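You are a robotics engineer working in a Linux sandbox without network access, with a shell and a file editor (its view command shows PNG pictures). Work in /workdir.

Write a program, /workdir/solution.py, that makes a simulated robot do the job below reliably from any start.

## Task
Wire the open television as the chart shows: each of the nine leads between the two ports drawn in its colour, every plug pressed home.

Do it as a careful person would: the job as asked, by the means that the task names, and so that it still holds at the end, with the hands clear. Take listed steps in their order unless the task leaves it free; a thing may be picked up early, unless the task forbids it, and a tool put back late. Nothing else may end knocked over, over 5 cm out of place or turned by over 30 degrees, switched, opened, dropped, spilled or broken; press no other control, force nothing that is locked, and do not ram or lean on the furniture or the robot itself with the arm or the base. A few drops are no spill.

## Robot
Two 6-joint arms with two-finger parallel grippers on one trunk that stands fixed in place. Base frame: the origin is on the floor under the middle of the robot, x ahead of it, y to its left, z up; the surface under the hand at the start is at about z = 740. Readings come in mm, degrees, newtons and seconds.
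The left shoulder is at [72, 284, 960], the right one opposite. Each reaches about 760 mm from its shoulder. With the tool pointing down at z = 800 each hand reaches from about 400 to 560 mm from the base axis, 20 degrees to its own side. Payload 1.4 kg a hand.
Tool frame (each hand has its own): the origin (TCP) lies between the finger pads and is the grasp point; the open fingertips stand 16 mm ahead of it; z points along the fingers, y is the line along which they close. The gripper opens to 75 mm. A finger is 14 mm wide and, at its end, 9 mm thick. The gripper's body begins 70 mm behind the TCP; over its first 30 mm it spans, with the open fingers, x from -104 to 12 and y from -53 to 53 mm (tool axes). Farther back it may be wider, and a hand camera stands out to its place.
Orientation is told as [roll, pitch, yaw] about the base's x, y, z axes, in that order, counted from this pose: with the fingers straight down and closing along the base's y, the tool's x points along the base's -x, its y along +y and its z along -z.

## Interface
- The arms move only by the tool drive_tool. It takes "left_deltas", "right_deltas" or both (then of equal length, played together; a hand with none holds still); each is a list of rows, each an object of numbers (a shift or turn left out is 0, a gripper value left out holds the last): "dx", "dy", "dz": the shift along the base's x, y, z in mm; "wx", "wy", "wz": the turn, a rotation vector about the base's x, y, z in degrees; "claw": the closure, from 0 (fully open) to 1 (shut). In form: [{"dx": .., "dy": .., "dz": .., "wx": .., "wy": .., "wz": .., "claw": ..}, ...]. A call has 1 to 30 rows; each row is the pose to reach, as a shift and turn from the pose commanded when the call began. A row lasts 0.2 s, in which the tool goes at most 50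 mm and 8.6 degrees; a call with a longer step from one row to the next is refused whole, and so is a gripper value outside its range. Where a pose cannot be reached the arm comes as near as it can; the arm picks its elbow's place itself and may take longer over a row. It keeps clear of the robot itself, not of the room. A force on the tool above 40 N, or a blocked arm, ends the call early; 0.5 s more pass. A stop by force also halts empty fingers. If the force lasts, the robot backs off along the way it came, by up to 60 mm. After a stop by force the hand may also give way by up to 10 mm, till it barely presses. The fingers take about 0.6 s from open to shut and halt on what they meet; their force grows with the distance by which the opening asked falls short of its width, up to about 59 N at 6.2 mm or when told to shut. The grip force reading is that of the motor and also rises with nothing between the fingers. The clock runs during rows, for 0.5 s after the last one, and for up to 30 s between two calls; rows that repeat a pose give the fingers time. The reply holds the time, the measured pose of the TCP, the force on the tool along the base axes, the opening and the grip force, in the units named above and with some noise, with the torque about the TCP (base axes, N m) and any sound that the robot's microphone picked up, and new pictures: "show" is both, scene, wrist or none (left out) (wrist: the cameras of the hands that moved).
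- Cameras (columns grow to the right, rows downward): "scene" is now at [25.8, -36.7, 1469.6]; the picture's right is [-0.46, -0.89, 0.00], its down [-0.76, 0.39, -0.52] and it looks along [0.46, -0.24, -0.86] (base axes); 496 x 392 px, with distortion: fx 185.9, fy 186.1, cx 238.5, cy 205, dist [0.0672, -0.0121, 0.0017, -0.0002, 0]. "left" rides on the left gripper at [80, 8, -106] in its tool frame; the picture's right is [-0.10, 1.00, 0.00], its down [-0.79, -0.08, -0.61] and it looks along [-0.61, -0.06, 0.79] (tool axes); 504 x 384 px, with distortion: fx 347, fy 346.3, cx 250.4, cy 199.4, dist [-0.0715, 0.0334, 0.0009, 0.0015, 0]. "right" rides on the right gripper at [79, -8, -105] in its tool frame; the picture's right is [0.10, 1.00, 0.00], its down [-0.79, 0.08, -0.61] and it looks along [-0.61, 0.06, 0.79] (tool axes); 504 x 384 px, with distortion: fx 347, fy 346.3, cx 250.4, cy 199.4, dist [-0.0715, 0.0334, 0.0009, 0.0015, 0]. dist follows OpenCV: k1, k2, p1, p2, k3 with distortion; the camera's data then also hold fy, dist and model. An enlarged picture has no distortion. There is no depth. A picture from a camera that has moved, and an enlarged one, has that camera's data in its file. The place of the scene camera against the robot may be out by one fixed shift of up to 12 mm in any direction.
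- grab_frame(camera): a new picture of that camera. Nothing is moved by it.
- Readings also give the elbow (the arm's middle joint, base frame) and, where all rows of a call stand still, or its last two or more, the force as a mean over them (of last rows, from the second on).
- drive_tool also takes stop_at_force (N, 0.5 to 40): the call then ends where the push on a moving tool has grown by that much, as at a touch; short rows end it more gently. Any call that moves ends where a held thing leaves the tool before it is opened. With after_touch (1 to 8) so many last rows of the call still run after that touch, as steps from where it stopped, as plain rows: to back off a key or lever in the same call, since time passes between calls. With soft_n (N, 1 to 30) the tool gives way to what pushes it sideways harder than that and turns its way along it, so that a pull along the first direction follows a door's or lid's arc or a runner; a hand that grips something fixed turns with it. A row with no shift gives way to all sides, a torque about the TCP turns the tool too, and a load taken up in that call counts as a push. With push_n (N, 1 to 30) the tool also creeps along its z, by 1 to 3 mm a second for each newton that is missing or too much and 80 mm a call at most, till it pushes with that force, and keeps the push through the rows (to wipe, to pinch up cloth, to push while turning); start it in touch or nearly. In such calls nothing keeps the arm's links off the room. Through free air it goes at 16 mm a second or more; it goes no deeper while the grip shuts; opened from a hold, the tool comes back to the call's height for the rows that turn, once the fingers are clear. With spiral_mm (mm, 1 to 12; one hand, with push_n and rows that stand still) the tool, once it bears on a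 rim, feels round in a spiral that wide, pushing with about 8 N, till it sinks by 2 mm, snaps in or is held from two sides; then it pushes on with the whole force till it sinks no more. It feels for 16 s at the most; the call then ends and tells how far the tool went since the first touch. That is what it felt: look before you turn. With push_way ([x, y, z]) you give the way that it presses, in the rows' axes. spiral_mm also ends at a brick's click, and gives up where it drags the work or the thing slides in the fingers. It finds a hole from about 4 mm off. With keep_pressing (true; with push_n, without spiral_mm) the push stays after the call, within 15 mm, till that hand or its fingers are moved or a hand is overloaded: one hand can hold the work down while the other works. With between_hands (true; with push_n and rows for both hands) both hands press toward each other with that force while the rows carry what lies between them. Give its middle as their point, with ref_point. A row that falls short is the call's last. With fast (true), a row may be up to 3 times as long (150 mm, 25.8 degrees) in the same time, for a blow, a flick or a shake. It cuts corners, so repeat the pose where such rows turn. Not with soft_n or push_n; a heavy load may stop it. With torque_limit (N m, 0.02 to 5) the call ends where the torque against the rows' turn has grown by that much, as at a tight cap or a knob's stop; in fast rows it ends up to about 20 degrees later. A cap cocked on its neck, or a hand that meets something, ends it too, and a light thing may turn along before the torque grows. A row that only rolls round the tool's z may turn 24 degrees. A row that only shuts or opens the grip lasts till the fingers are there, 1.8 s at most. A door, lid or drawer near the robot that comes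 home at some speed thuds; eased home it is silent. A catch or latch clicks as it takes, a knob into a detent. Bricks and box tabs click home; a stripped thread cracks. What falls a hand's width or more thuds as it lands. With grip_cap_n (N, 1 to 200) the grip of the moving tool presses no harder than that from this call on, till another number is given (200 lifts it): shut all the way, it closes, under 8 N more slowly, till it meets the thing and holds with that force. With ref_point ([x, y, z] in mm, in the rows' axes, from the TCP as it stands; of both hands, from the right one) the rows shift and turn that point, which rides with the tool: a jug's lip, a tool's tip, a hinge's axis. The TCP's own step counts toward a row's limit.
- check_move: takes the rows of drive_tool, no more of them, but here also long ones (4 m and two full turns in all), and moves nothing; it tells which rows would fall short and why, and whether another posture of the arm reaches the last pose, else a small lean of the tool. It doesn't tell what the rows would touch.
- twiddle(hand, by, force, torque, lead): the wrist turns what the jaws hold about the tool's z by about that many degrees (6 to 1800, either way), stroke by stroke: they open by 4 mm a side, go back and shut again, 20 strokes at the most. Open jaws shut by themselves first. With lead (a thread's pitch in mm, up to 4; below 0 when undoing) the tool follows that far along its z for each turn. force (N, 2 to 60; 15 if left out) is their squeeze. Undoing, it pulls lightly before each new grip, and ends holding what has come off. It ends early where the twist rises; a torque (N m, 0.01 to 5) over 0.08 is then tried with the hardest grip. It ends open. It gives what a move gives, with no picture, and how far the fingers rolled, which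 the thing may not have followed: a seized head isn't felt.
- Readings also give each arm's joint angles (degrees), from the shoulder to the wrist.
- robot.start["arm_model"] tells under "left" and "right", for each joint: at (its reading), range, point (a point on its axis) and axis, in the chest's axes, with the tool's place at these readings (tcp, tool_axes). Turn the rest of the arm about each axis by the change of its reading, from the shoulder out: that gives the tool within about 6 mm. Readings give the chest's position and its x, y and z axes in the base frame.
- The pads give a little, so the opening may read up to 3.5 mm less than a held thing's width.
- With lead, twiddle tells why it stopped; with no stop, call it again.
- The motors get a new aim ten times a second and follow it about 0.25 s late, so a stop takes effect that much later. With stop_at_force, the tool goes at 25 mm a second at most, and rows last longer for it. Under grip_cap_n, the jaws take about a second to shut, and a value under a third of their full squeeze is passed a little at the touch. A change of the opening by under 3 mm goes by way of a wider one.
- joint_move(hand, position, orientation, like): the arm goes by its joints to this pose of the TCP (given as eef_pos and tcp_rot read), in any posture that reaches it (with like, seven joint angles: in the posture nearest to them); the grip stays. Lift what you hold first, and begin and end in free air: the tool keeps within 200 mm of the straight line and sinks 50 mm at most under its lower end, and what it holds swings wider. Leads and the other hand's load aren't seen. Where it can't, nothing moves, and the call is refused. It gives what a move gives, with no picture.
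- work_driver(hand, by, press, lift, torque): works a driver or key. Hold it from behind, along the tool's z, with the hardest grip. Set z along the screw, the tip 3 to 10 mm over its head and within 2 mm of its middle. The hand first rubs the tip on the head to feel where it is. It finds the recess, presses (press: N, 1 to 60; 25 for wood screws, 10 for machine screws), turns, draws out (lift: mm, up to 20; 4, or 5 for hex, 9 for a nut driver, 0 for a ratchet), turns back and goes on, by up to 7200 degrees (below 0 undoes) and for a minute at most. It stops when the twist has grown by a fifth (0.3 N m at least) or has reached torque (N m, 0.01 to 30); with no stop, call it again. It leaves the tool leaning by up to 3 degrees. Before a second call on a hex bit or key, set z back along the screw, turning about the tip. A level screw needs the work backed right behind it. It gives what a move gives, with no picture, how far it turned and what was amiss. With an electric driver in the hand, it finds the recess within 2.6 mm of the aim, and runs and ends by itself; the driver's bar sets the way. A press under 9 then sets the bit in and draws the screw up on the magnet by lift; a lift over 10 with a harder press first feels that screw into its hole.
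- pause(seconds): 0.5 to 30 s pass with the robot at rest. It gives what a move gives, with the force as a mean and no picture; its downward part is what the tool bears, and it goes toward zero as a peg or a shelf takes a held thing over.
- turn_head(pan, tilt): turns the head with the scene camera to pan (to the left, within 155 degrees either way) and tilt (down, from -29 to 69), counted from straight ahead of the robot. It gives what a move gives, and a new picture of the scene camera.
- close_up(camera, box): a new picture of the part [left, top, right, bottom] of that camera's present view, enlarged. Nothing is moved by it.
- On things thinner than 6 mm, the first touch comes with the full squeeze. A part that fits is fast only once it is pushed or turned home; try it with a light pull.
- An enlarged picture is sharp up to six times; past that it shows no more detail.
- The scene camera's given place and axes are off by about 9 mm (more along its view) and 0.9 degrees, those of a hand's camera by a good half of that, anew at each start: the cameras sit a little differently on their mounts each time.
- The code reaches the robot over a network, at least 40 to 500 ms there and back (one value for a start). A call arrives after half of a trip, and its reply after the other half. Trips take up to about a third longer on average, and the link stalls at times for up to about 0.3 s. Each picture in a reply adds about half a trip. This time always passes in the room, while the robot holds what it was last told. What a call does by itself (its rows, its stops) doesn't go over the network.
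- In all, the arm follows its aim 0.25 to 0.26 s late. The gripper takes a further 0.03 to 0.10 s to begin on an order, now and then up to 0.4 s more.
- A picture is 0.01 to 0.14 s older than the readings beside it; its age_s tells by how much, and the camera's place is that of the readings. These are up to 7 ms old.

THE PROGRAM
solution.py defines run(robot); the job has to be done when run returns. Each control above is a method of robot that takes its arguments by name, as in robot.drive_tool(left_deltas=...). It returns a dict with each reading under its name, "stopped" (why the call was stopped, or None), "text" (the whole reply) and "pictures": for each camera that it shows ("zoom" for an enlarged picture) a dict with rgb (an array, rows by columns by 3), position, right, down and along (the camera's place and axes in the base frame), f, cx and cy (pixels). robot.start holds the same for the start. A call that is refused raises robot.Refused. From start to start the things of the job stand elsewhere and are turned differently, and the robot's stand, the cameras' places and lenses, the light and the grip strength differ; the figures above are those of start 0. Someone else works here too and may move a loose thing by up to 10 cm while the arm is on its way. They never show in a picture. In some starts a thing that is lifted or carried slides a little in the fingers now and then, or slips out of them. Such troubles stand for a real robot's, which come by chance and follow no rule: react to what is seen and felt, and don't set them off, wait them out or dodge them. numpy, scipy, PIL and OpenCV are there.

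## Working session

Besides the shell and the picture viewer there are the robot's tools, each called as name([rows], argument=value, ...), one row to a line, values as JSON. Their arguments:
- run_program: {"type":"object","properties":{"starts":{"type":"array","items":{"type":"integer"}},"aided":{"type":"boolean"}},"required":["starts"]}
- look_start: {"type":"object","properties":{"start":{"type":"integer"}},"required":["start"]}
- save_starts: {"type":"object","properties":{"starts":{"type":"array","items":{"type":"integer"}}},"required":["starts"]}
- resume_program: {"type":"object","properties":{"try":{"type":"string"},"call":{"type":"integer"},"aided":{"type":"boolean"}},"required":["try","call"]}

Start 0 reads:
clock: 0.0
left_eef_pos: [270.1, -35.8, 968.7]
left_tcp_rot: [-0.3, 0.1, -0.2]
left_force: [0.1, 0.5, -0.8]
left_torque: [-0.02, 0.0, 0.02]
left_grip_width: 75.0
left_grip_force: 0.1
left_joint angles: [52.8, 34.6, 0.0, 61.9, 83.3, 89.7, 52.6]
left_elbow: [162.9, 162.9, 1178.3]
right_eef_pos: [261.9, -294.9, 967.6]
right_tcp_rot: [0.2, -0.1, 0.1]
right_force: [0.1, -0.5, 0.5]
right_torque: [0.02, 0.01, 0.04]
right_grip_width: 75.1
right_grip_force: 0.1
right_joint angles: [1.1, -5.7, 0.0, 112.9, 72.7, 89.8, 1.0]
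right_elbow: [53.4, -300.3, 1221.8]
chest position: [0.2, 0.1, 959.9]
chest axes: [[1.0, 0.0, 0.0], [0.0, 1.0, 0.0], [0.0, 0.0, 1.0]]
head pan, tilt: [-27.1, 58.9]
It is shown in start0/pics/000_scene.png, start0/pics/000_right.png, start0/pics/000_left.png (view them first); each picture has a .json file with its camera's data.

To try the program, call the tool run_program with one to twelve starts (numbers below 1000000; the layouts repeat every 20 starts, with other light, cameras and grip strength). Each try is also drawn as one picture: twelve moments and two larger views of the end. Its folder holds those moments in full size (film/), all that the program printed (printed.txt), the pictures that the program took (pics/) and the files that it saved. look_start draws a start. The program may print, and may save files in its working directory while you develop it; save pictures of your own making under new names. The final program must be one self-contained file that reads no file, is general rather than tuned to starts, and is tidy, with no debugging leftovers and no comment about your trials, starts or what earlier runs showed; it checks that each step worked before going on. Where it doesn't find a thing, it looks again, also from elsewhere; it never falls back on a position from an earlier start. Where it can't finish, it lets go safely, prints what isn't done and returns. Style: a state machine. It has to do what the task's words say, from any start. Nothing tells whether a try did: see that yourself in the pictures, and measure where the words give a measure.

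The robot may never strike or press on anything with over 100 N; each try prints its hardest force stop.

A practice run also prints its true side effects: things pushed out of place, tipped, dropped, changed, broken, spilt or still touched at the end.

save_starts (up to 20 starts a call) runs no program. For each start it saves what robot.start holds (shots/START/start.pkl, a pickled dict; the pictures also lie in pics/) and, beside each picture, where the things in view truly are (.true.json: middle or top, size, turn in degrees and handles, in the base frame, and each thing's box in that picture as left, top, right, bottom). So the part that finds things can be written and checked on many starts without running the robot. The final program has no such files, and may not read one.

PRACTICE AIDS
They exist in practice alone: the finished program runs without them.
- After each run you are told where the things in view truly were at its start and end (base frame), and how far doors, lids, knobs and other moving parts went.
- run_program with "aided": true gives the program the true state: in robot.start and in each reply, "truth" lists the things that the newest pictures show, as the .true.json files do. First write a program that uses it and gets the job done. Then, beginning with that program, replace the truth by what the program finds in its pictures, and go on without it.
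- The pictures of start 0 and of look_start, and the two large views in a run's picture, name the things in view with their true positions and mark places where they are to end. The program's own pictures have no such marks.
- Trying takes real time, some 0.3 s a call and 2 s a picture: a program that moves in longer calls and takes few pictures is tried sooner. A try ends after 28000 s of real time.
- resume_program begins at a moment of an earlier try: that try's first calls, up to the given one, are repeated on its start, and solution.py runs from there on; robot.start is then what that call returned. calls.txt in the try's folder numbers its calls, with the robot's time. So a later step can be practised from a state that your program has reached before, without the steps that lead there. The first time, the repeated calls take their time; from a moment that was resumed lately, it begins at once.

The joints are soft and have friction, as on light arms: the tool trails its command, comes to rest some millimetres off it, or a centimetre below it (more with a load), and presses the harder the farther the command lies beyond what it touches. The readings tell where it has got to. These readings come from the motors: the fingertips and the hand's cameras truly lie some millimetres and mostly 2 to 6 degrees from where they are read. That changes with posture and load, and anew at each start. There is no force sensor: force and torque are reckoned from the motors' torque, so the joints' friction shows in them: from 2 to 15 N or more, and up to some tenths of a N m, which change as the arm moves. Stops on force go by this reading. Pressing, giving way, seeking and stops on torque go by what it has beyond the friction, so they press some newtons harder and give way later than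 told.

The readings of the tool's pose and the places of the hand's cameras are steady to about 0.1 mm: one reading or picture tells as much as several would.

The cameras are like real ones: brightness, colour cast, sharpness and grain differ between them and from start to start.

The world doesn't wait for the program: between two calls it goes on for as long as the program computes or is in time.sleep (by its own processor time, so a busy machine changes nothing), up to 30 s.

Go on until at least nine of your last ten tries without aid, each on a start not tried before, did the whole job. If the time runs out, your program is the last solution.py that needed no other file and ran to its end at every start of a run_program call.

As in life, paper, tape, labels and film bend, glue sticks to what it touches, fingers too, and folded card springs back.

```bash
cd /workdir; ls -laR . | head -50; cat start0/pics/*.json; nproc; free -g; python3 -V
```

```text
.:
total 16
drwxr-xr-x  4 agent agent 4096 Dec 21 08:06 .
drwxr-xr-x 22 root  root  4096 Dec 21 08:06 ..
drwxr-xr-x  2 agent agent 4096 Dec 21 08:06 pics
drwxr-xr-x  3 agent agent 4096 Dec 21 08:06 start0

./pics:
total 8
drwxr-xr-x 2 agent agent 4096 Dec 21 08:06 .
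drwxr-xr-x 4 agent agent 4096 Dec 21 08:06 ..

./start0:
total 12
drwxr-xr-x 3 agent agent 4096 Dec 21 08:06 .
drwxr-xr-x 4 agent agent 4096 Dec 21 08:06 ..
drwxr-xr-x 2 agent agent 4096 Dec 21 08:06 pics

./start0/pics:
total 820
drwxr-xr-x 2 agent agent   4096 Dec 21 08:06 .
drwxr-xr-x 3 agent agent   4096 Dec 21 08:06 ..
-rw-r--r-- 1 agent agent    276 Jan  1  1970 000_left.json
-rw-r--r-- 1 agent agent 296363 Jan  1  1970 000_left.png
-rw-r--r-- 1 agent agent    274 Jan  1  1970 000_right.json
-rw-r--r-- 1 agent agent 268344 Jan  1  1970 000_right.png
-rw-r--r-- 1 agent agent    275 Jan  1  1970 000_scene.json
-rw-r--r-- 1 agent agent 249155 Jan  1  1970 000_scene.png
{"position": [190.6, -27.1, 1075.0], "right": [0.1017, 0.9948, -0.0054], "down": [0.7878, -0.0772, 0.6111], "along": [0.6074, -0.0664, -0.7916], "f": 347.0, "cx": 250.4, "cy": 199.4, "fy": 346.3, "dist": [-0.0715, 0.0334, 0.0009, 0.0015, 0], "model": "radial", "age_s": 0.029}{"position": [182.8, -303.1, 1071.8], "right": [-0.098, 0.9952, 0.0037], "down": [0.7858, 0.0751, 0.6138], "along": [0.6105, 0.0631, -0.7895], "f": 347.0, "cx": 250.4, "cy": 199.4, "fy": 346.3, "dist": [-0.0715, 0.0334, 0.0009, 0.0015, 0], "model": "radial", "age_s": 0.043}{"position": [25.8, -36.7, 1469.6], "right": [-0.4558, -0.8901, 0.0], "down": [-0.7623, 0.3904, -0.5162], "along": [0.4595, -0.2353, -0.8565], "f": 185.9, "cx": 238.5, "cy": 205.0, "fy": 186.1, "dist": [0.0672, -0.0121, 0.0017, -0.0002, 0], "model": "radial", "age_s": 0.032}2
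               total        used        free      shared  buff/cache   available
Mem:               3           0           3           0           0           3
Swap:              0           0           0
Python 3.13.15
```

View /workdir/start0/pics/000_scene.png

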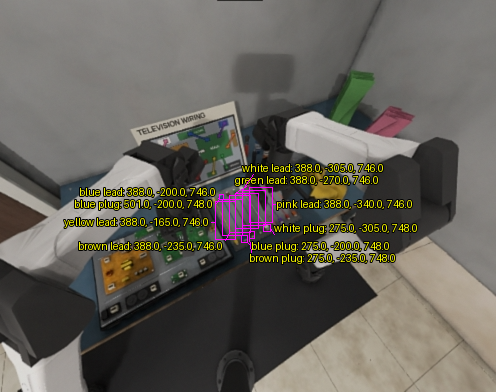

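View /workdir/start0/pics/000_right.png

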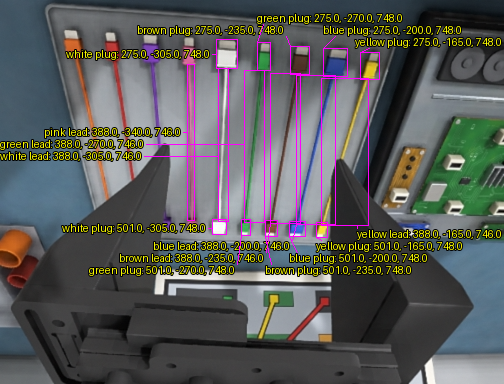

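View /workdir/start0/pics/000_left.png

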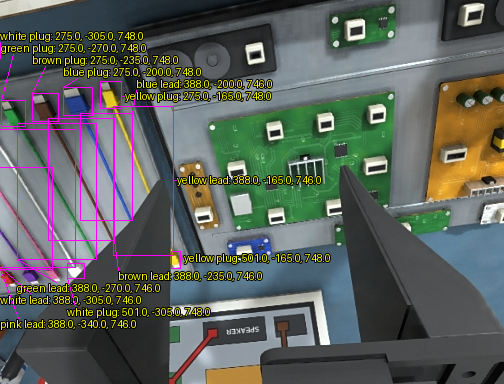

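save_starts(starts=[0,1,2,3,4,5,6,7,8,9,10,11,12,13,14,15,16,17,18,19])

```text
shots/0: start.pkl, pics/000_scene.true.json, pics/000_right.true.json, pics/000_left.true.json
shots/1: start.pkl, pics/000_scene.true.json, pics/000_right.true.json, pics/000_left.true.json
shots/2: start.pkl, pics/000_scene.true.json, pics/000_right.true.json, pics/000_left.true.json
shots/3: start.pkl, pics/000_scene.true.json, pics/000_right.true.json, pics/000_left.true.json
shots/4: start.pkl, pics/000_scene.true.json, pics/000_right.true.json, pics/000_left.true.json
shots/5: start.pkl, pics/000_scene.true.json, pics/000_right.true.json, pics/000_left.true.json
shots/6: start.pkl, pics/000_scene.true.json, pics/000_right.true.json, pics/000_left.true.json
shots/7: start.pkl, pics/000_scene.true.json, pics/000_right.true.json, pics/000_left.true.json
shots/8: start.pkl, pics/000_scene.true.json, pics/000_right.true.json, pics/000_left.true.json
shots/9: start.pkl, pics/000_scene.true.json, pics/000_right.true.json, pics/000_left.true.json
shots/10: start.pkl, pics/000_scene.true.json, pics/000_right.true.json, pics/000_left.true.json
shots/11: start.pkl, pics/000_scene.true.json, pics/000_right.true.json, pics/000_left.true.json
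shots/12: start.pkl, pics/000_scene.true.json, pics/000_right.true.json, pics/000_left.true.json
shots/13: start.pkl, pics/000_scene.true.json, pics/000_right.true.json, pics/000_left.true.json
shots/14: start.pkl, pics/000_scene.true.json, pics/000_right.true.json, pics/000_left.true.json
shots/15: start.pkl, pics/000_scene.true.json, pics/000_right.true.json, pics/000_left.true.json
shots/16: start.pkl, pics/000_scene.true.json, pics/000_right.true.json, pics/000_left.true.json
shots/17: start.pkl, pics/000_scene.true.json, pics/000_right.true.json, pics/000_left.true.json
shots/18: start.pkl, pics/000_scene.true.json, pics/000_right.true.json, pics/000_left.true.json
shots/19: start.pkl, pics/000_scene.true.json, pics/000_right.true.json, pics/000_left.true.json
```

look_start(start=1)

```text
clock: 0.0
left_eef_pos: [303.7, 299.1, 1026.8]
left_tcp_rot: [0.3, -0.1, -0.5]
left_force: [-0.4, 0.2, -0.7]
left_torque: [0.02, 0.0, -0.02]
left_grip_width: 74.9
left_grip_force: 0.2
left_joint angles: [0.4, 4.1, 0.0, 89.6, 86.2, 90.3, -0.1]
left_elbow: [99.4, 300.2, 1223.3]
right_eef_pos: [306.1, -301.4, 1026.5]
right_tcp_rot: [-0.2, 0.0, 0.0]
right_force: [-0.2, -0.1, -0.2]
right_torque: [0.07, 0.02, -0.04]
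right_grip_width: 75.0
right_grip_force: 0.0
right_joint angles: [-0.2, 4.7, 0.0, 89.1, 86.2, 90.2, -0.2]
right_elbow: [100.1, -300.4, 1225.0]
chest position: [-0.0, 0.1, 960.0]
chest axes: [[1.0, 0.0, 0.0], [0.0, 1.0, 0.0], [0.0, 0.0, 1.0]]
head pan, tilt: [23.6, 52.2]
pictures: runs/002_start1/pics/000_scene.png, runs/002_start1/pics/000_right.png, runs/002_start1/pics/000_left.png
```

```bash
cd /workdir; ls -R shots/0; cat shots/0/pics/000_scene.true.json; echo; python3 -c "
import pickle
d=pickle.load(open('shots/0/start.pkl','rb'))
for k,v in d.items():
    if k=='pictures':
        for c,p in v.items(): print(c,{a:(b if a!='rgb' else b.shape) for a,b in p.items()})
    else: print(k,':',v)
"; pip list 2>/dev/null
```

```text
shots/0:
pics
start.pkl

shots/0/pics:
000_left.json
000_left.png
000_left.true.json
000_right.json
000_right.png
000_right.true.json
000_scene.json
000_scene.png
000_scene.true.json
{"time_s": 0.0, "things": [{"name": "yellow lead", "centre": [388.0, -165.0, 746.0], "corners": [[286.0, -165.0, 748.0], [286.0, -165.0, 748.0], [490.0, -165.0, 748.0], [490.0, -165.0, 748.0]], "top_z": 748.0, "box": [215, 201, 235, 239]}, {"name": "yellow plug", "centre": [275.0, -165.0, 748.0], "size": [11.0, 9.0, 24.0], "yaw": -90.0, "tilt": 90, "foot_top_z": [744.0, 753.0]}, {"name": "yellow plug", "centre": [501.0, -165.0, 748.0], "size": [11.0, 9.0, 24.0], "yaw": -90.0, "tilt": 90, "foot_top_z": [744.0, 753.0]}, {"name": "blue lead", "centre": [388.0, -200.0, 746.0], "corners": [[286.0, -200.0, 748.0], [286.0, -200.0, 748.0], [490.0, -200.0, 748.0], [490.0, -200.0, 748.0]], "top_z": 748.0, "box": [222, 199, 242, 235]}, {"name": "blue plug", "centre": [275.0, -200.0, 748.0], "size": [18.0, 9.0, 24.0], "yaw": -90.0, "tilt": 90, "foot_top_z": [744.0, 753.0],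 "box": [241, 235, 247, 242]}, {"name": "blue plug", "centre": [501.0, -200.0, 748.0], "size": [18.0, 9.0, 24.0], "yaw": -90.0, "tilt": 90, "foot_top_z": [744.0, 753.0], "box": [219, 194, 223, 199]}, {"name": "brown lead", "centre": [388.0, -235.0, 746.0], "corners": [[286.0, -235.0, 748.0], [286.0, -235.0, 748.0], [490.0, -235.0, 748.0], [490.0, -235.0, 748.0]], "top_z": 748.0, "box": [229, 195, 250, 232]}, {"name": "brown plug", "centre": [275.0, -235.0, 748.0], "size": [14.0, 9.0, 24.0], "yaw": -90.0, "tilt": 90, "foot_top_z": [744.0, 753.0], "box": [249, 231, 254, 238]}, {"name": "brown plug", "centre": [501.0, -235.0, 748.0], "size": [14.0, 9.0, 24.0], "yaw": -90.0, "tilt": 90, "foot_top_z": [744.0, 753.0]}, {"name": "green lead", "centre": [388.0, -270.0, 746.0], "corners": [[286.0, -270.0, 748.0], [286.0, -270.0, 748.0], [490.0, -270.0, 748.0], [490.0, -270.0, 748.0]], "top_z": 748.0, "box": [235, 193, 258, 228]}, {"name": "green plug", "centre": [275.0, -270.0, 748.0], "size": [11.0, 9.0, 24.0], "yaw": -90.0, "tilt": 90, "foot_top_z": [744.0, 753.0]}, {"name": "green plug", "centre": [501.0, -270.0, 748.0], "size": [11.0, 9.0, 24.0], "yaw": -90.0, "tilt": 90, "foot_top_z": [744.0, 753.0]}, {"name": "white lead", "centre": [388.0, -305.0, 746.0], "corners": [[286.0, -305.0, 748.0], [286.0, -305.0, 748.0], [490.0, -305.0, 748.0], [490.0, -305.0, 748.0]], "top_z": 748.0, "box": [242, 190, 265, 225]}, {"name": "white plug", "centre": [275.0, -305.0, 748.0], "size": [18.0, 9.0, 24.0], "yaw": -90.0, "tilt": 90, "foot_top_z": [744.0, 753.0], "box": [263, 224, 270, 231]}, {"name": "white plug", "centre": [501.0, -305.0, 748.0], "size": [18.0, 9.0, 24.0], "yaw": -90.0, "tilt": 90, "foot_top_z": [744.0, 753.0]}, {"name": "pink lead", "centre": [388.0, -340.0, 746.0], "corners":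 [[286.0, -340.0, 748.0], [286.0, -340.0, 748.0], [490.0, -340.0, 748.0], [490.0, -340.0, 748.0]], "top_z": 748.0, "box": [249, 187, 272, 222]}]}
stopped : None
text : clock: 0.0
left_eef_pos: [270.1, -35.8, 968.7]
left_tcp_rot: [-0.3, 0.1, -0.2]
left_force: [0.1, 0.5, -0.8]
left_torque: [-0.02, 0.0, 0.02]
left_grip_width: 75.0
left_grip_force: 0.1
left_joint angles: [52.8, 34.6, 0.0, 61.9, 83.3, 89.7, 52.6]
left_elbow: [162.9, 162.9, 1178.3]
right_eef_pos: [261.9, -294.9, 967.6]
right_tcp_rot: [0.2, -0.1, 0.1]
right_force: [0.1, -0.5, 0.5]
right_torque: [0.02, 0.01, 0.04]
right_grip_width: 75.1
right_grip_force: 0.1
right_joint angles: [1.1, -5.7, 0.0, 112.9, 72.7, 89.8, 1.0]
right_elbow: [53.4, -300.3, 1221.8]
chest position: [0.2, 0.1, 959.9]
chest axes: [[1.0, 0.0, 0.0], [0.0, 1.0, 0.0], [0.0, 0.0, 1.0]]
head pan, tilt: [-27.1, 58.9]
clock : 0.0
left_eef_pos : [270.1, -35.8, 968.7]
left_tcp_rot : [-0.3, 0.1, -0.2]
left_force : [0.1, 0.5, -0.8]
left_torque : [-0.02, 0.0, 0.02]
left_grip_width : 75.0
left_grip_force : 0.1
left_joint angles : [52.8, 34.6, 0.0, 61.9, 83.3, 89.7, 52.6]
left_elbow : [162.9, 162.9, 1178.3]
right_eef_pos : [261.9, -294.9, 967.6]
right_tcp_rot : [0.2, -0.1, 0.1]
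right_force : [0.1, -0.5, 0.5]
right_torque : [0.02, 0.01, 0.04]
right_grip_width : 75.1
right_grip_force : 0.1
right_joint angles : [1.1, -5.7, 0.0, 112.9, 72.7, 89.8, 1.0]
right_elbow : [53.4, -300.3, 1221.8]
chest position : [0.2, 0.1, 959.9]
chest axes : [[1.0, 0.0, 0.0], [0.0, 1.0, 0.0], [0.0, 0.0, 1.0]]
head pan, tilt : [-27.1, 58.9]
scene {'position': array([  25.8,  -36.7, 1469.6]), 'right': array([-0.4558, -0.8901,  0.    ]), 'down': array([-0.7623,  0.3904, -0.5162]), 'along': array([ 0.4595, -0.2353, -0.8565]), 'f': 185.9, 'cx': 238.5, 'cy': 205.0, 'fy': 186.1, 'dist': array([ 0.0672, -0.0121,  0.0017, -0.0002,  0.    ]), 'model': 'radial', 'age_s': 0.032, 'rgb': (392, 496, 3)}
right {'position': array([ 182.8, -303.1, 1071.8]), 'right': array([-0.098 ,  0.9952,  0.0037]), 'down': array([0.7858, 0.0751, 0.6138]), 'along': array([ 0.6105,  0.0631, -0.7895]), 'f': 347.0, 'cx': 250.4, 'cy': 199.4, 'fy': 346.3, 'dist': array([-0.0715,  0.0334,  0.0009,  0.0015,  0.    ]), 'model': 'radial', 'age_s': 0.043, 'rgb': (384, 504, 3)}
left {'position': array([ 190.6,  -27.1, 1075. ]), 'right': array([ 0.1017,  0.9948, -0.0054]), 'down': array([ 0.7878, -0.0772,  0.6111]), 'along': array([ 0.6074, -0.0664, -0.7916]), 'f': 347.0, 'cx': 250.4, 'cy': 199.4, 'fy': 346.3, 'dist': array([-0.0715,  0.0334,  0.0009,  0.0015,  0.    ]), 'model': 'radial', 'age_s': 0.029, 'rgb': (384, 504, 3)}
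arm_model : {'left': {'at': [52.78, 34.64, 0.0, 61.87, 83.3, 89.73, 52.57], 'range': [[-148.0, 173.0], [-88.0, 118.0], [0.0, 0.0], [2.0, 175.0], [-88.0, 88.0], [2.0, 178.0], [-118.0, 118.0]], 'point': [[60.0, 300.0, -40.9], [72.1, 284.1, 0.0], [72.1, 284.1, 0.0], [162.8, 164.6, 217.2], [314.2, -34.7, 249.1], [338.3, -66.3, 175.2], [314.3, -35.0, 139.8]], 'axis': [[0.0, 0.0, -1.0], [0.7963, 0.6049, 0.0], [0.0, 0.0, 0.0], [0.7963, 0.6049, 0.0], [0.7963, 0.6049, 0.0], [0.6049, -0.7963, 0.0034], [0.0017, 0.0055, 1.0]], 'slides': [False, False, False, False, False, False, False], 'tcp': [270.1, -35.6, 8.8], 'tool_axes': [[-1.0, 0.0036, 0.0017], [0.0036, 1.0, -0.0055], [-0.0017, -0.0055, -1.0]]}, 'right': {'at': [1.07, -5.73, 0.0, 112.86, 72.75, 89.78, 1.0], 'range': [[-148.0, 173.0], [-88.0, 118.0], [0.0, 0.0], [2.0, 175.0], [-88.0, 88.0], [2.0, 178.0], [-118.0, 118.0]], 'point': [[60.0, -300.0, -40.9], [80.0, -299.6, 0.0], [80.0, -299.6, 0.0], [53.7, -300.1, 262.7], [305.4, -295.4, 247.9], [345.1, -294.7, 173.9], [305.6, -295.3, 138.6]], 'axis': [[0.0, 0.0, 1.0], [-0.0188, 0.9998, 0.0], [0.0, 0.0, 0.0], [-0.0188, 0.9998, 0.0], [-0.0188, 0.9998, 0.0], [-0.9998, -0.0188, -0.0021], [0.0021, 0.004, -1.0]], 'slides': [False, False, False, False, False, False, False], 'tcp': [261.9, -294.8, 7.5], 'tool_axes': [[-1.0, -0.0014, -0.0021], [-0.0014, 1.0, 0.004], [0.0021, 0.004, -1.0]]}}
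```

View /workdir/runs/002_start1/pics/000_scene.png

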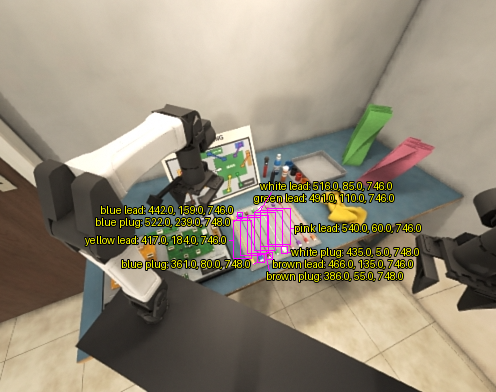

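```bash
cd /workdir; mkdir -p dev; cat > dev/m.py <<'E'
import pickle, json, numpy as np
from PIL import Image, ImageDraw
ims=[]
for s in range(20):
    d=pickle.load(open(f'shots/{s}/start.pkl','rb'))
    im=Image.fromarray(d['scene']['rgb']); ImageDraw.Draw(im).text((5,5),str(s),fill='red'); ims.append(im)
    names={}
    for c in ['scene','left','right']:
        t=json.load(open(f'shots/{s}/pics/000_{c}.true.json'))
        for th in t['things']:
            names.setdefault(th['name'],set()).add((tuple(th['centre']),th.get('yaw')))
    print(s,d['left_eef_pos'],d['right_eef_pos'],d['head pan, tilt'],d['chest position'])
    print('   ',{k:list(v) for k,v in names.items() if 'lead' in k or 'yellow' in k or 'plug' not in k})
for k in range(0,20,6):
    W=Image.new('RGB',(496*3,392*2))
    for i,im in enumerate(ims[k:k+6]): W.paste(im,(496*(i%3),392*(i//3)))
    W.save(f'dev/m{k}.png')
E
python3 dev/m.py; python3 -c "import cv2,scipy,numpy;print(cv2.__version__,scipy.__version__,numpy.__version__)"
```

```text
4.12.0 1.16.1 2.3.5Traceback (most recent call last):
  File "/workdir/dev/m.py", line 6, in <module>
    im=Image.fromarray(d['scene']['rgb']); ImageDraw.Draw(im).text((5,5),str(s),fill='red'); ims.append(im)
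                       ~^^^^^^^^^
KeyError: 'scene'
```

View /workdir/dev/m0.png

```text
The path /workdir/dev/m0.png does not exist. Please provide a valid path.
```

```bash
cd /workdir; sed -i "s/d\['scene'\]/d['pictures']['scene']/" dev/m.py; python3 dev/m.py
```

```text
0 [270.1, -35.8, 968.7] [261.9, -294.9, 967.6] [-27.1, 58.9] [0.2, 0.1, 959.9]
    {'yellow lead': [((388.0, -165.0, 746.0), None)], 'yellow plug': [((275.0, -165.0, 748.0), -90.0), ((501.0, -165.0, 748.0), -90.0)], 'blue lead': [((388.0, -200.0, 746.0), None)], 'brown lead': [((388.0, -235.0, 746.0), None)], 'green lead': [((388.0, -270.0, 746.0), None)], 'white lead': [((388.0, -305.0, 746.0), None)], 'pink lead': [((388.0, -340.0, 746.0), None)]}
1 [303.7, 299.1, 1026.8] [306.1, -301.4, 1026.5] [23.6, 52.2] [-0.0, 0.1, 960.0]
    {'yellow lead': [((417.0, 184.0, 746.0), None)], 'yellow plug': [((337.0, 105.0, 748.0), -45.0), ((497.0, 264.0, 748.0), -45.0)], 'blue lead': [((442.0, 159.0, 746.0), None)], 'brown lead': [((466.0, 135.0, 746.0), None)], 'green lead': [((491.0, 110.0, 746.0), None)], 'white lead': [((516.0, 85.0, 746.0), None)], 'pink lead': [((540.0, 60.0, 746.0), None)]}
2 [273.8, -4.7, 968.8] [318.0, -403.7, 1028.7] [-26.0, 58.2] [0.0, -0.0, 959.9]
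    {'yellow lead': [((391.0, -218.0, 746.0), None)], 'yellow plug': [((278.0, -211.0, 748.0), -94.0), ((504.0, -226.0, 748.0), -94.0)], 'blue lead': [((389.0, -253.0, 746.0), None)], 'brown lead': [((386.0, -288.0, 746.0), None)], 'green lead': [((384.0, -323.0, 746.0), None)], 'white lead': [((382.0, -358.0, 746.0), None)], 'pink lead': [((379.0, -393.0, 746.0), None)]}
3 [271.7, -10.3, 969.0] [256.0, -366.7, 967.2] [-15.7, 60.5] [-0.1, 0.1, 959.8]
    {'yellow lead': [((382.0, -165.0, 746.0), None)], 'yellow plug': [((494.0, -157.0, 748.0), -86.0), ((269.0, -174.0, 748.0), -86.0)], 'blue lead': [((384.0, -200.0, 746.0), None)], 'brown lead': [((387.0, -235.0, 746.0), None)], 'green lead': [((390.0, -270.0, 746.0), None)], 'white lead': [((392.0, -305.0, 746.0), None)], 'pink lead': [((395.0, -340.0, 746.0), None)]}
4 [268.6, -51.9, 968.9] [303.3, -357.5, 968.0] [-38.2, 57.6] [-0.1, 0.1, 960.1]
    {'yellow lead': [((350.0, -215.0, 746.0), None)], 'yellow plug': [((237.0, -212.0, 748.0), -92.0)], 'blue lead': [((349.0, -250.0, 746.0), None)], 'brown lead': [((348.0, -285.0, 746.0), None)], 'green lead': [((347.0, -320.0, 746.0), None)], 'white lead': [((346.0, -355.0, 746.0), None)], 'pink lead': [((345.0, -390.0, 746.0), None)]}
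5 [269.9, -37.8, 969.0] [329.8, -382.4, 968.1] [-23.3, 58.6] [-0.0, 0.1, 960.0]
    {'yellow lead': [((407.0, -176.0, 746.0), None)], 'yellow plug': [((294.0, -169.0, 748.0), -93.0), ((520.0, -182.0, 748.0), -93.0)], 'blue lead': [((405.0, -211.0, 746.0), None)], 'brown lead': [((403.0, -246.0, 746.0), None)], 'green lead': [((401.0, -281.0, 746.0), None)], 'white lead': [((399.0, -316.0, 746.0), None)], 'pink lead': [((397.0, -350.0, 746.0), None)]}
6 [253.2, 341.0, 1015.3] [315.1, -352.2, 968.3] [30.5, 58.0] [0.1, 0.0, 959.9]
    {'yellow lead': [((356.0, 264.0, 746.0), None)], 'yellow plug': [((276.0, 184.0, 748.0), -45.0), ((436.0, 344.0, 748.0), -45.0)], 'blue lead': [((380.0, 239.0, 746.0), None)], 'brown lead': [((405.0, 214.0, 746.0), None)], 'green lead': [((430.0, 190.0, 746.0), None)], 'white lead': [((455.0, 165.0, 746.0), None)], 'pink lead': [((479.0, 140.0, 746.0), None)]}
7 [271.7, -19.7, 968.7] [158.8, -538.8, 967.2] [-31.0, 60.2] [-0.1, -0.0, 960.0]
    {'yellow lead': [((346.0, -215.0, 746.0), None)], 'yellow plug': [((233.0, -213.0, 748.0), -91.0), ((459.0, -218.0, 748.0), -91.0)], 'blue lead': [((345.0, -250.0, 746.0), None)], 'brown lead': [((344.0, -285.0, 746.0), None)], 'green lead': [((343.0, -320.0, 746.0), None)], 'white lead': [((343.0, -355.0, 746.0), None)], 'pink lead': [((342.0, -390.0, 746.0), None)]}
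8 [290.0, 269.4, 1004.4] [302.3, -387.9, 965.2] [28.3, 47.4] [-0.1, 0.1, 960.0]
    {'yellow lead': [((453.0, 223.0, 746.0), None)], 'yellow plug': [((531.0, 305.0, 748.0), -43.0), ((376.0, 140.0, 748.0), -43.0)], 'blue lead': [((479.0, 199.0, 746.0), None)], 'brown lead': [((504.0, 175.0, 746.0), None)], 'green lead': [((530.0, 151.0, 746.0), None)], 'white lead': [((555.0, 127.0, 746.0), None)], 'pink lead': [((581.0, 103.0, 746.0), None)]}
9 [269.3, -41.1, 969.5] [286.3, -441.6, 967.8] [-25.1, 61.6] [0.0, -0.1, 960.0]
    {'yellow lead': [((338.0, -165.0, 746.0), None)], 'yellow plug': [((225.0, -165.0, 748.0), -90.0), ((451.0, -165.0, 748.0), -90.0)], 'blue lead': [((338.0, -200.0, 746.0), None)], 'brown lead': [((338.0, -235.0, 746.0), None)], 'green lead': [((338.0, -270.0, 746.0), None)], 'white lead': [((338.0, -305.0, 746.0), None)], 'pink lead': [((338.0, -340.0, 746.0), None)]}
10 [331.2, 270.1, 967.8] [305.5, -301.5, 968.0] [24.8, 61.2] [0.0, -0.0, 959.8]
    {'yellow lead': [((462.0, 158.0, 746.0), None)], 'yellow plug': [((542.0, 238.0, 748.0), -45.0), ((382.0, 78.0, 748.0), -45.0)], 'blue lead': [((486.0, 133.0, 746.0), None)], 'brown lead': [((511.0, 108.0, 746.0), None)], 'green lead': [((536.0, 83.0, 746.0), None)], 'white lead': [((561.0, 59.0, 746.0), None)], 'pink lead': [((585.0, 34.0, 746.0), None)]}
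11 [272.2, -2.5, 968.5] [290.1, -350.4, 1018.5] [-41.3, 53.1] [0.0, 0.0, 960.1]
    {'yellow lead': [((401.0, -225.0, 746.0), None)], 'yellow plug': [((289.0, -212.0, 748.0), -97.0), ((513.0, -239.0, 748.0), -97.0)], 'blue lead': [((397.0, -260.0, 746.0), None)], 'brown lead': [((392.0, -295.0, 746.0), None)], 'green lead': [((388.0, -329.0, 746.0), None)], 'white lead': [((384.0, -364.0, 746.0), None)], 'pink lead': [((380.0, -399.0, 746.0), None)]}
12 [271.3, -27.6, 969.6] [312.2, -369.4, 1031.1] [-18.4, 60.5] [-0.0, 0.0, 960.1]
    {'yellow lead': [((393.0, -123.0, 746.0), None)], 'yellow plug': [((506.0, -130.0, 748.0), -93.0), ((281.0, -117.0, 748.0), -93.0)], 'blue lead': [((391.0, -158.0, 746.0), None)], 'brown lead': [((389.0, -193.0, 746.0), None)], 'green lead': [((387.0, -228.0, 746.0), None)], 'white lead': [((385.0, -263.0, 746.0), None)], 'pink lead': [((383.0, -298.0, 746.0), None)]}
13 [272.3, -9.8, 969.1] [260.2, -396.9, 1026.0] [-17.7, 60.3] [0.1, -0.2, 959.9]
    {'yellow lead': [((340.0, -167.0, 746.0), None)], 'yellow plug': [((453.0, -168.0, 748.0), -90.0), ((227.0, -167.0, 748.0), -90.0)], 'blue lead': [((340.0, -202.0, 746.0), None)], 'brown lead': [((340.0, -237.0, 746.0), None)], 'green lead': [((340.0, -272.0, 746.0), None)], 'white lead': [((340.0, -307.0, 746.0), None)], 'pink lead': [((340.0, -342.0, 746.0), None)]}
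14 [271.8, -8.2, 968.8] [269.0, -348.0, 967.4] [-22.3, 62.1] [0.1, -0.2, 960.2]
    {'yellow lead': [((336.0, -171.0, 746.0), None)], 'yellow plug': [((223.0, -174.0, 748.0), -89.0)], 'blue lead': [((337.0, -206.0, 746.0), None)], 'brown lead': [((337.0, -241.0, 746.0), None)], 'green lead': [((338.0, -276.0, 746.0), None)], 'white lead': [((339.0, -311.0, 746.0), None)], 'pink lead': [((339.0, -346.0, 746.0), None)]}
15 [293.2, 264.1, 967.5] [304.4, -384.7, 964.5] [41.2, 58.7] [-0.1, -0.2, 960.0]
    {'yellow lead': [((456.0, 228.0, 746.0), None)], 'yellow plug': [((527.0, 316.0, 748.0), -39.0), ((385.0, 141.0, 748.0), -39.0)], 'blue lead': [((483.0, 207.0, 746.0), None)], 'brown lead': [((510.0, 185.0, 746.0), None)], 'green lead': [((538.0, 163.0, 746.0), None)], 'white lead': [((565.0, 141.0, 746.0), None)], 'pink lead': [((592.0, 119.0, 746.0), None)]}
16 [300.5, 251.7, 968.3] [298.9, -398.7, 966.5] [22.7, 46.6] [0.1, 0.2, 960.1]
    {'yellow lead': [((448.0, 197.0, 746.0), None)], 'yellow plug': [((364.0, 121.0, 748.0), -48.0), ((532.0, 272.0, 748.0), -48.0)], 'blue lead': [((471.0, 171.0, 746.0), None)], 'brown lead': [((495.0, 145.0, 746.0), None)], 'green lead': [((518.0, 119.0, 746.0), None)], 'white lead': [((541.0, 92.0, 746.0), None)], 'pink lead': [((564.0, 66.0, 746.0), None)]}
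17 [269.4, -36.8, 968.8] [340.4, -371.1, 967.9] [-16.5, 63.9] [0.1, 0.1, 960.0]
    {'yellow lead': [((334.0, -169.0, 746.0), None)], 'yellow plug': [((447.0, -165.0, 748.0), -87.0), ((221.0, -174.0, 748.0), -87.0)], 'blue lead': [((336.0, -204.0, 746.0), None)], 'brown lead': [((337.0, -239.0, 746.0), None)], 'green lead': [((339.0, -274.0, 746.0), None)], 'white lead': [((340.0, -309.0, 746.0), None)], 'pink lead': [((342.0, -344.0, 746.0), None)]}
18 [272.0, -13.2, 968.5] [285.6, -304.8, 1022.5] [-18.8, 63.1] [-0.2, 0.0, 960.1]
    {'yellow lead': [((347.0, -130.0, 746.0), None)], 'yellow plug': [((234.0, -123.0, 748.0), -94.0)], 'blue lead': [((345.0, -165.0, 746.0), None)], 'brown lead': [((342.0, -200.0, 746.0), None)], 'green lead': [((340.0, -235.0, 746.0), None)], 'white lead': [((338.0, -270.0, 746.0), None)], 'pink lead': [((335.0, -305.0, 746.0), None)]}
19 [266.5, -40.9, 968.9] [262.4, -293.8, 967.3] [-18.1, 63.7] [0.1, 0.0, 960.0]
    {'yellow lead': [((338.0, -115.0, 746.0), None)], 'yellow plug': [((225.0, -115.0, 748.0), -90.0), ((451.0, -115.0, 748.0), -90.0)], 'blue lead': [((338.0, -150.0, 746.0), None)], 'brown lead': [((338.0, -185.0, 746.0), None)], 'green lead': [((338.0, -220.0, 746.0), None)], 'white lead': [((338.0, -255.0, 746.0), None)], 'pink lead': [((338.0, -290.0, 746.0), None)]}
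```

View /workdir/dev/m0.png

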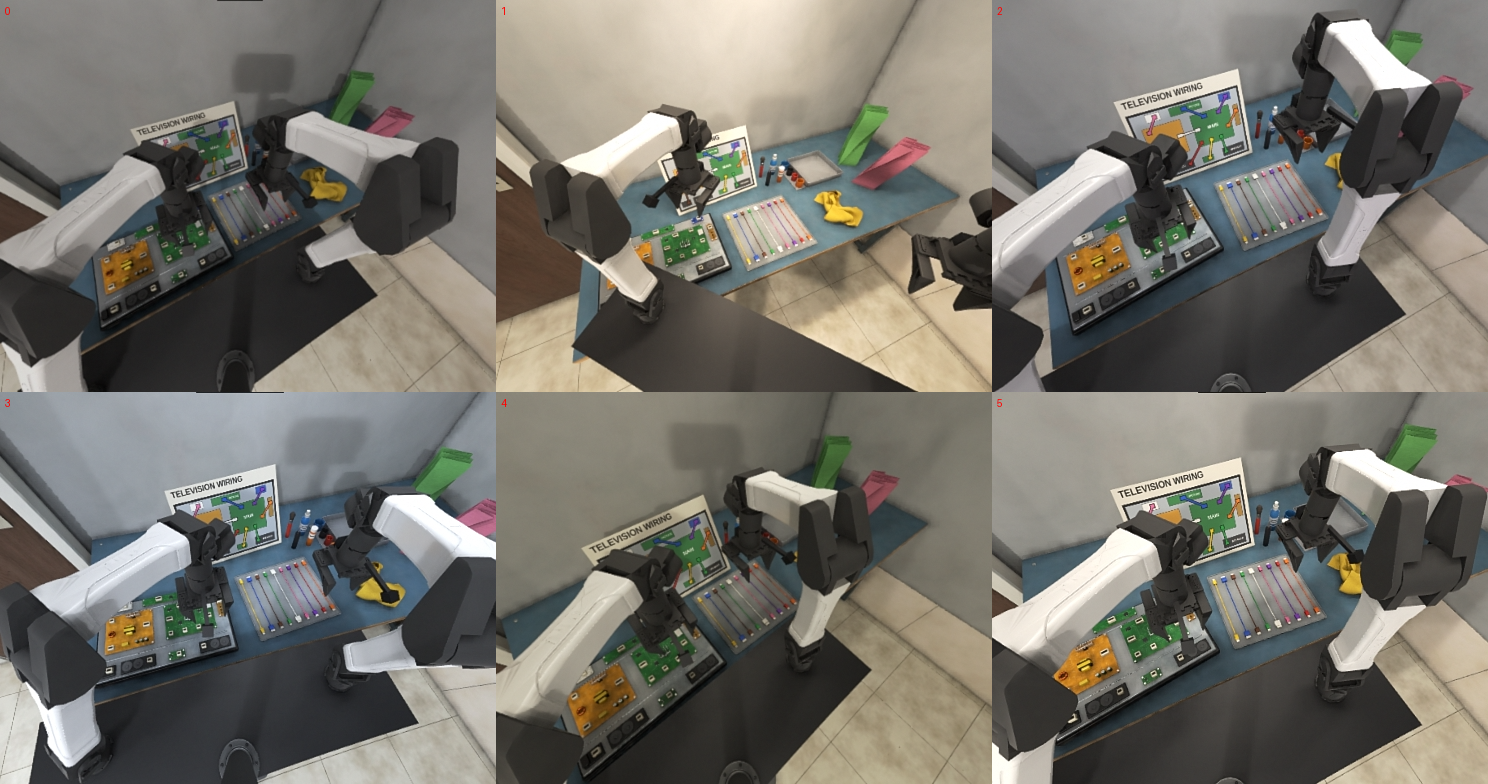

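```bash
cd /workdir; cat > solution.py <<'E'
import numpy as np
def run(robot):
    s=robot.start
    print([k for k in s.keys()])
    print(s.get('truth'))
    print(dir(robot))
    r=robot.joint_move(hand='left',position=[200,450,1050],orientation=[0,0,0])
    print(r['text'])
    r=robot.joint_move(hand='right',position=[200,-500,1050],orientation=[0,0,0])
    print(r['text'])
    r=robot.turn_head(pan=0,tilt=58)
    print(r['text'])
    for box in ([150,80,330,230],[100,170,290,320],[270,170,400,290],[190,100,273,166],[273,100,356,166],[110,180,193,246],[193,180,276,246],[110,230,193,296],[193,230,276,296]):
        r=robot.close_up(camera='scene',box=box)
        print(r['text'], r['pictures']['zoom']['rgb'].shape, {k:v for k,v in r['pictures']['zoom'].items() if k!='rgb'})
    print(r.get('truth'))
E
```

```text
(no output)
```

run_program(starts=[0], aided=true)

```text
start 0: the program crashed; ended at 0 s after 1 calls; force stops 0; side effects: none; picture: runs/003_start0/film.png
truly, at the start (base frame, mm): yellow lead middle [388.0, -165.0, 746.0]; yellow plug middle [275.0, -165.0, 748.0], turned -90.0 degrees; yellow plug middle [501.0, -165.0, 748.0], turned -90.0 degrees; blue lead middle [388.0, -200.0, 746.0]; blue plug middle [275.0, -200.0, 748.0], turned -90.0 degrees; blue plug middle [501.0, -200.0, 748.0], turned -90.0 degrees; brown lead middle [388.0, -235.0, 746.0]; brown plug middle [275.0, -235.0, 748.0], turned -90.0 degrees; brown plug middle [501.0, -235.0, 748.0], turned -90.0 degrees; green lead middle [388.0, -270.0, 746.0]; green plug middle [275.0, -270.0, 748.0], turned -90.0 degrees; green plug middle [501.0, -270.0, 748.0], turned -90.0 degrees; white lead middle [388.0, -305.0, 746.0]; white plug middle [275.0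, -305.0, 748.0], turned -90.0 degrees; white plug middle [501.0, -305.0, 748.0], turned -90.0 degrees; pink lead middle [388.0, -340.0, 746.0]
truly, at the end (base frame, mm): yellow lead middle [388.0, -165.0, 746.0]; yellow plug middle [275.0, -165.0, 748.0], turned -90.0 degrees; yellow plug middle [501.0, -165.0, 748.0], turned -90.0 degrees; blue lead middle [388.0, -200.0, 746.0]; blue plug middle [275.0, -200.0, 748.0], turned -90.0 degrees; blue plug middle [501.0, -200.0, 748.0], turned -90.0 degrees; brown lead middle [388.0, -235.0, 746.0]; brown plug middle [275.0, -235.0, 748.0], turned -90.0 degrees; brown plug middle [501.0, -235.0, 748.0], turned -90.0 degrees; green lead middle [388.0, -270.0, 746.0]; green plug middle [275.0, -270.0, 748.0], turned -90.0 degrees; green plug middle [501.0, -270.0, 748.0], turned -90.0 degrees; white lead middle [388.0, -305.0, 746.0]; white plug middle [275.0, -305.0, 748.0], turned -90.0 degrees; white plug middle [501.0, -305.0, 748.0], turned -90.0 degrees; pink lead middle [388.0, -340.0, 746.0]
490.0, -235.0, 748.0]], 'top_z': 748.0}, {'name': 'brown plug', 'centre': [275.0, -235.0, 748.0], 'size': [14.0, 9.0, 24.0], 'yaw': -90.0, 'tilt': 90, 'foot_top_z': [744.0, 753.0]}, {'name': 'brown plug', 'centre': [501.0, -235.0, 748.0], 'size': [14.0, 9.0, 24.0], 'yaw': -90.0, 'tilt': 90, 'foot_top_z': [744.0, 753.0]}, {'name': 'green lead', 'centre': [388.0, -270.0, 746.0], 'corners': [[286.0, -270.0, 748.0], [286.0, -270.0, 748.0], [490.0, -270.0, 748.0], [490.0, -270.0, 748.0]], 'top_z': 748.0}, {'name': 'green plug', 'centre': [275.0, -270.0, 748.0], 'size': [11.0, 9.0, 24.0], 'yaw': -90.0, 'tilt': 90, 'foot_top_z': [744.0, 753.0]}, {'name': 'green plug', 'centre': [501.0, -270.0, 748.0], 'size': [11.0, 9.0, 24.0],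 'yaw': -90.0, 'tilt': 90, 'foot_top_z': [744.0, 753.0]}, {'name': 'white lead', 'centre': [388.0, -305.0, 746.0], 'corners': [[286.0, -305.0, 748.0], [286.0, -305.0, 748.0], [490.0, -305.0, 748.0], [490.0, -305.0, 748.0]], 'top_z': 748.0}, {'name': 'white plug', 'centre': [275.0, -305.0, 748.0], 'size': [18.0, 9.0, 24.0], 'yaw': -90.0, 'tilt': 90, 'foot_top_z': [744.0, 753.0]}, {'name': 'white plug', 'centre': [501.0, -305.0, 748.0], 'size': [18.0, 9.0, 24.0], 'yaw': -90.0, 'tilt': 90, 'foot_top_z': [744.0, 753.0]}, {'name': 'pink lead', 'centre': [388.0, -340.0, 746.0], 'corners': [[286.0, -340.0, 748.0], [286.0, -340.0, 748.0], [490.0, -340.0, 748.0], [490.0, -340.0, 748.0]], 'top_z': 748.0}]
['Refused', '__class__', '__delattr__', '__dict__', '__dir__', '__doc__', '__eq__', '__firstlineno__', '__format__', '__ge__', '__getattr__', '__getattribute__', '__getstate__', '__gt__', '__hash__', '__init__', '__init_subclass__', '__le__', '__lt__', '__module__', '__ne__', '__new__', '__reduce__', '__reduce_ex__', '__repr__', '__setattr__', '__sizeof__', '__static_attributes__', '__str__', '__subclasshook__', '__weakref__', '_answer', '_n', 'start']
Traceback (most recent call last):
  File "solution.py", line 7, in run
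    r=robot.joint_move(hand='left',position=[200,450,1050],orientation=[0,0,0])
Refused: it found no way there; nothing moved
```

```bash
cd /workdir; head -c 3000 runs/003_start0/printed.txt; ls runs/003_start0; cat runs/003_start0/calls.txt
```

```text
['stopped', 'text', 'clock', 'left_eef_pos', 'left_tcp_rot', 'left_force', 'left_torque', 'left_grip_width', 'left_grip_force', 'left_joint angles', 'left_elbow', 'right_eef_pos', 'right_tcp_rot', 'right_force', 'right_torque', 'right_grip_width', 'right_grip_force', 'right_joint angles', 'right_elbow', 'chest position', 'chest axes', 'head pan, tilt', 'truth', 'pictures', 'arm_model']
[{'name': 'yellow lead', 'centre': [388.0, -165.0, 746.0], 'corners': [[286.0, -165.0, 748.0], [286.0, -165.0, 748.0], [490.0, -165.0, 748.0], [490.0, -165.0, 748.0]], 'top_z': 748.0}, {'name': 'yellow plug', 'centre': [275.0, -165.0, 748.0], 'size': [11.0, 9.0, 24.0], 'yaw': -90.0, 'tilt': 90, 'foot_top_z': [744.0, 753.0]}, {'name': 'yellow plug', 'centre': [501.0, -165.0, 748.0], 'size': [11.0, 9.0, 24.0], 'yaw': -90.0, 'tilt': 90, 'foot_top_z': [744.0, 753.0]}, {'name': 'blue lead', 'centre': [388.0, -200.0, 746.0], 'corners': [[286.0, -200.0, 748.0], [286.0, -200.0, 748.0], [490.0, -200.0, 748.0], [490.0, -200.0, 748.0]], 'top_z': 748.0}, {'name': 'blue plug', 'centre': [275.0, -200.0, 748.0], 'size': [18.0, 9.0, 24.0], 'yaw': -90.0, 'tilt': 90, 'foot_top_z': [744.0, 753.0]}, {'name': 'blue plug', 'centre': [501.0, -200.0, 748.0], 'size': [18.0, 9.0, 24.0], 'yaw': -90.0, 'tilt': 90, 'foot_top_z': [744.0, 753.0]}, {'name': 'brown lead', 'centre': [388.0, -235.0, 746.0], 'corners': [[286.0, -235.0, 748.0], [286.0, -235.0, 748.0], [490.0, -235.0, 748.0], [490.0, -235.0, 748.0]], 'top_z': 748.0}, {'name': 'brown plug', 'centre': [275.0,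 -235.0, 748.0], 'size': [14.0, 9.0, 24.0], 'yaw': -90.0, 'tilt': 90, 'foot_top_z': [744.0, 753.0]}, {'name': 'brown plug', 'centre': [501.0, -235.0, 748.0], 'size': [14.0, 9.0, 24.0], 'yaw': -90.0, 'tilt': 90, 'foot_top_z': [744.0, 753.0]}, {'name': 'green lead', 'centre': [388.0, -270.0, 746.0], 'corners': [[286.0, -270.0, 748.0], [286.0, -270.0, 748.0], [490.0, -270.0, 748.0], [490.0, -270.0, 748.0]], 'top_z': 748.0}, {'name': 'green plug', 'centre': [275.0, -270.0, 748.0], 'size': [11.0, 9.0, 24.0], 'yaw': -90.0, 'tilt': 90, 'foot_top_z': [744.0, 753.0]}, {'name': 'green plug', 'centre': [501.0, -270.0, 748.0], 'size': [11.0, 9.0, 24.0], 'yaw': -90.0, 'tilt': 90, 'foot_top_z': [744.0, 753.0]}, {'name': 'white lead', 'centre': [388.0, -305.0, 746.0], 'corners': [[286.0, -305.0, 748.0], [286.0, -305.0, 748.0], [490.0, -305.0, 748.0], [490.0, -305.0, 748.0]], 'top_z': 748.0}, {'name': 'white plug', 'centre': [275.0, -305.0, 748.0], 'size': [18.0, 9.0, 24.0], 'yaw': -90.0, 'tilt': 90, 'foot_top_z': [744.0, 753.0]}, {'name': 'white plug', 'centre': [501.0, -305.0, 748.0], 'size': [18.0, 9.0, 24.0], 'yaw': -90.0, 'tilt': 90, 'foot_top_z': [744.0, 753.0]}, {'name': 'pink lead', 'centre': [388.0, -340.0, 746.0], 'corners': [[286.0, -340.0, 748.0], [286.0, -340.0, 748.0], [490.0, -340.0, 748.0], [490.0, -340.0, 748.0]], 'top_z': 748.0}]
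['Refused', '__class__', '__delattr__', '__dict__', '__dir__', '__doc__', '__eq__', '__firstlineno__', film
film.png
pics
printed.txt
solution.pycat: runs/003_start0/calls.txt: No such file or directory
```

```bash
cd /workdir; cat > solution.py <<'E'
import numpy as np
def go(robot, r, hand, p):
    d=np.array(p,float)-np.array(r[hand+'_eef_pos'])
    n=int(np.ceil(np.linalg.norm(d)/40))
    rows=[dict(dx=d[0]*k/n,dy=d[1]*k/n,dz=d[2]*k/n) for k in range(1,n+1)]
    return robot.drive_tool(**{hand+'_deltas':rows})
def run(robot):
    s=robot.start
    r=go(robot,s,'left',[300,250,1000])
    r=go(robot,r,'left',[100,580,1000])
    print(r['text'])
    r=go(robot,r,'right',[100,-600,1000])
    print(r['text'])
    r=robot.turn_head(pan=0,tilt=58)
    print(r['text'])
    for box in ([150,80,330,230],[100,170,290,320],[270,170,400,290],[190,100,273,166],[273,100,356,166],[110,180,193,246],[193,180,276,246],[110,230,193,296],[193,230,276,296]):
        r=robot.close_up(camera='scene',box=box)
        print(r['text'], r['pictures']['zoom']['rgb'].shape, {k:v for k,v in r['pictures']['zoom'].items() if k!='rgb'})
E
```

```text
(no output)
```

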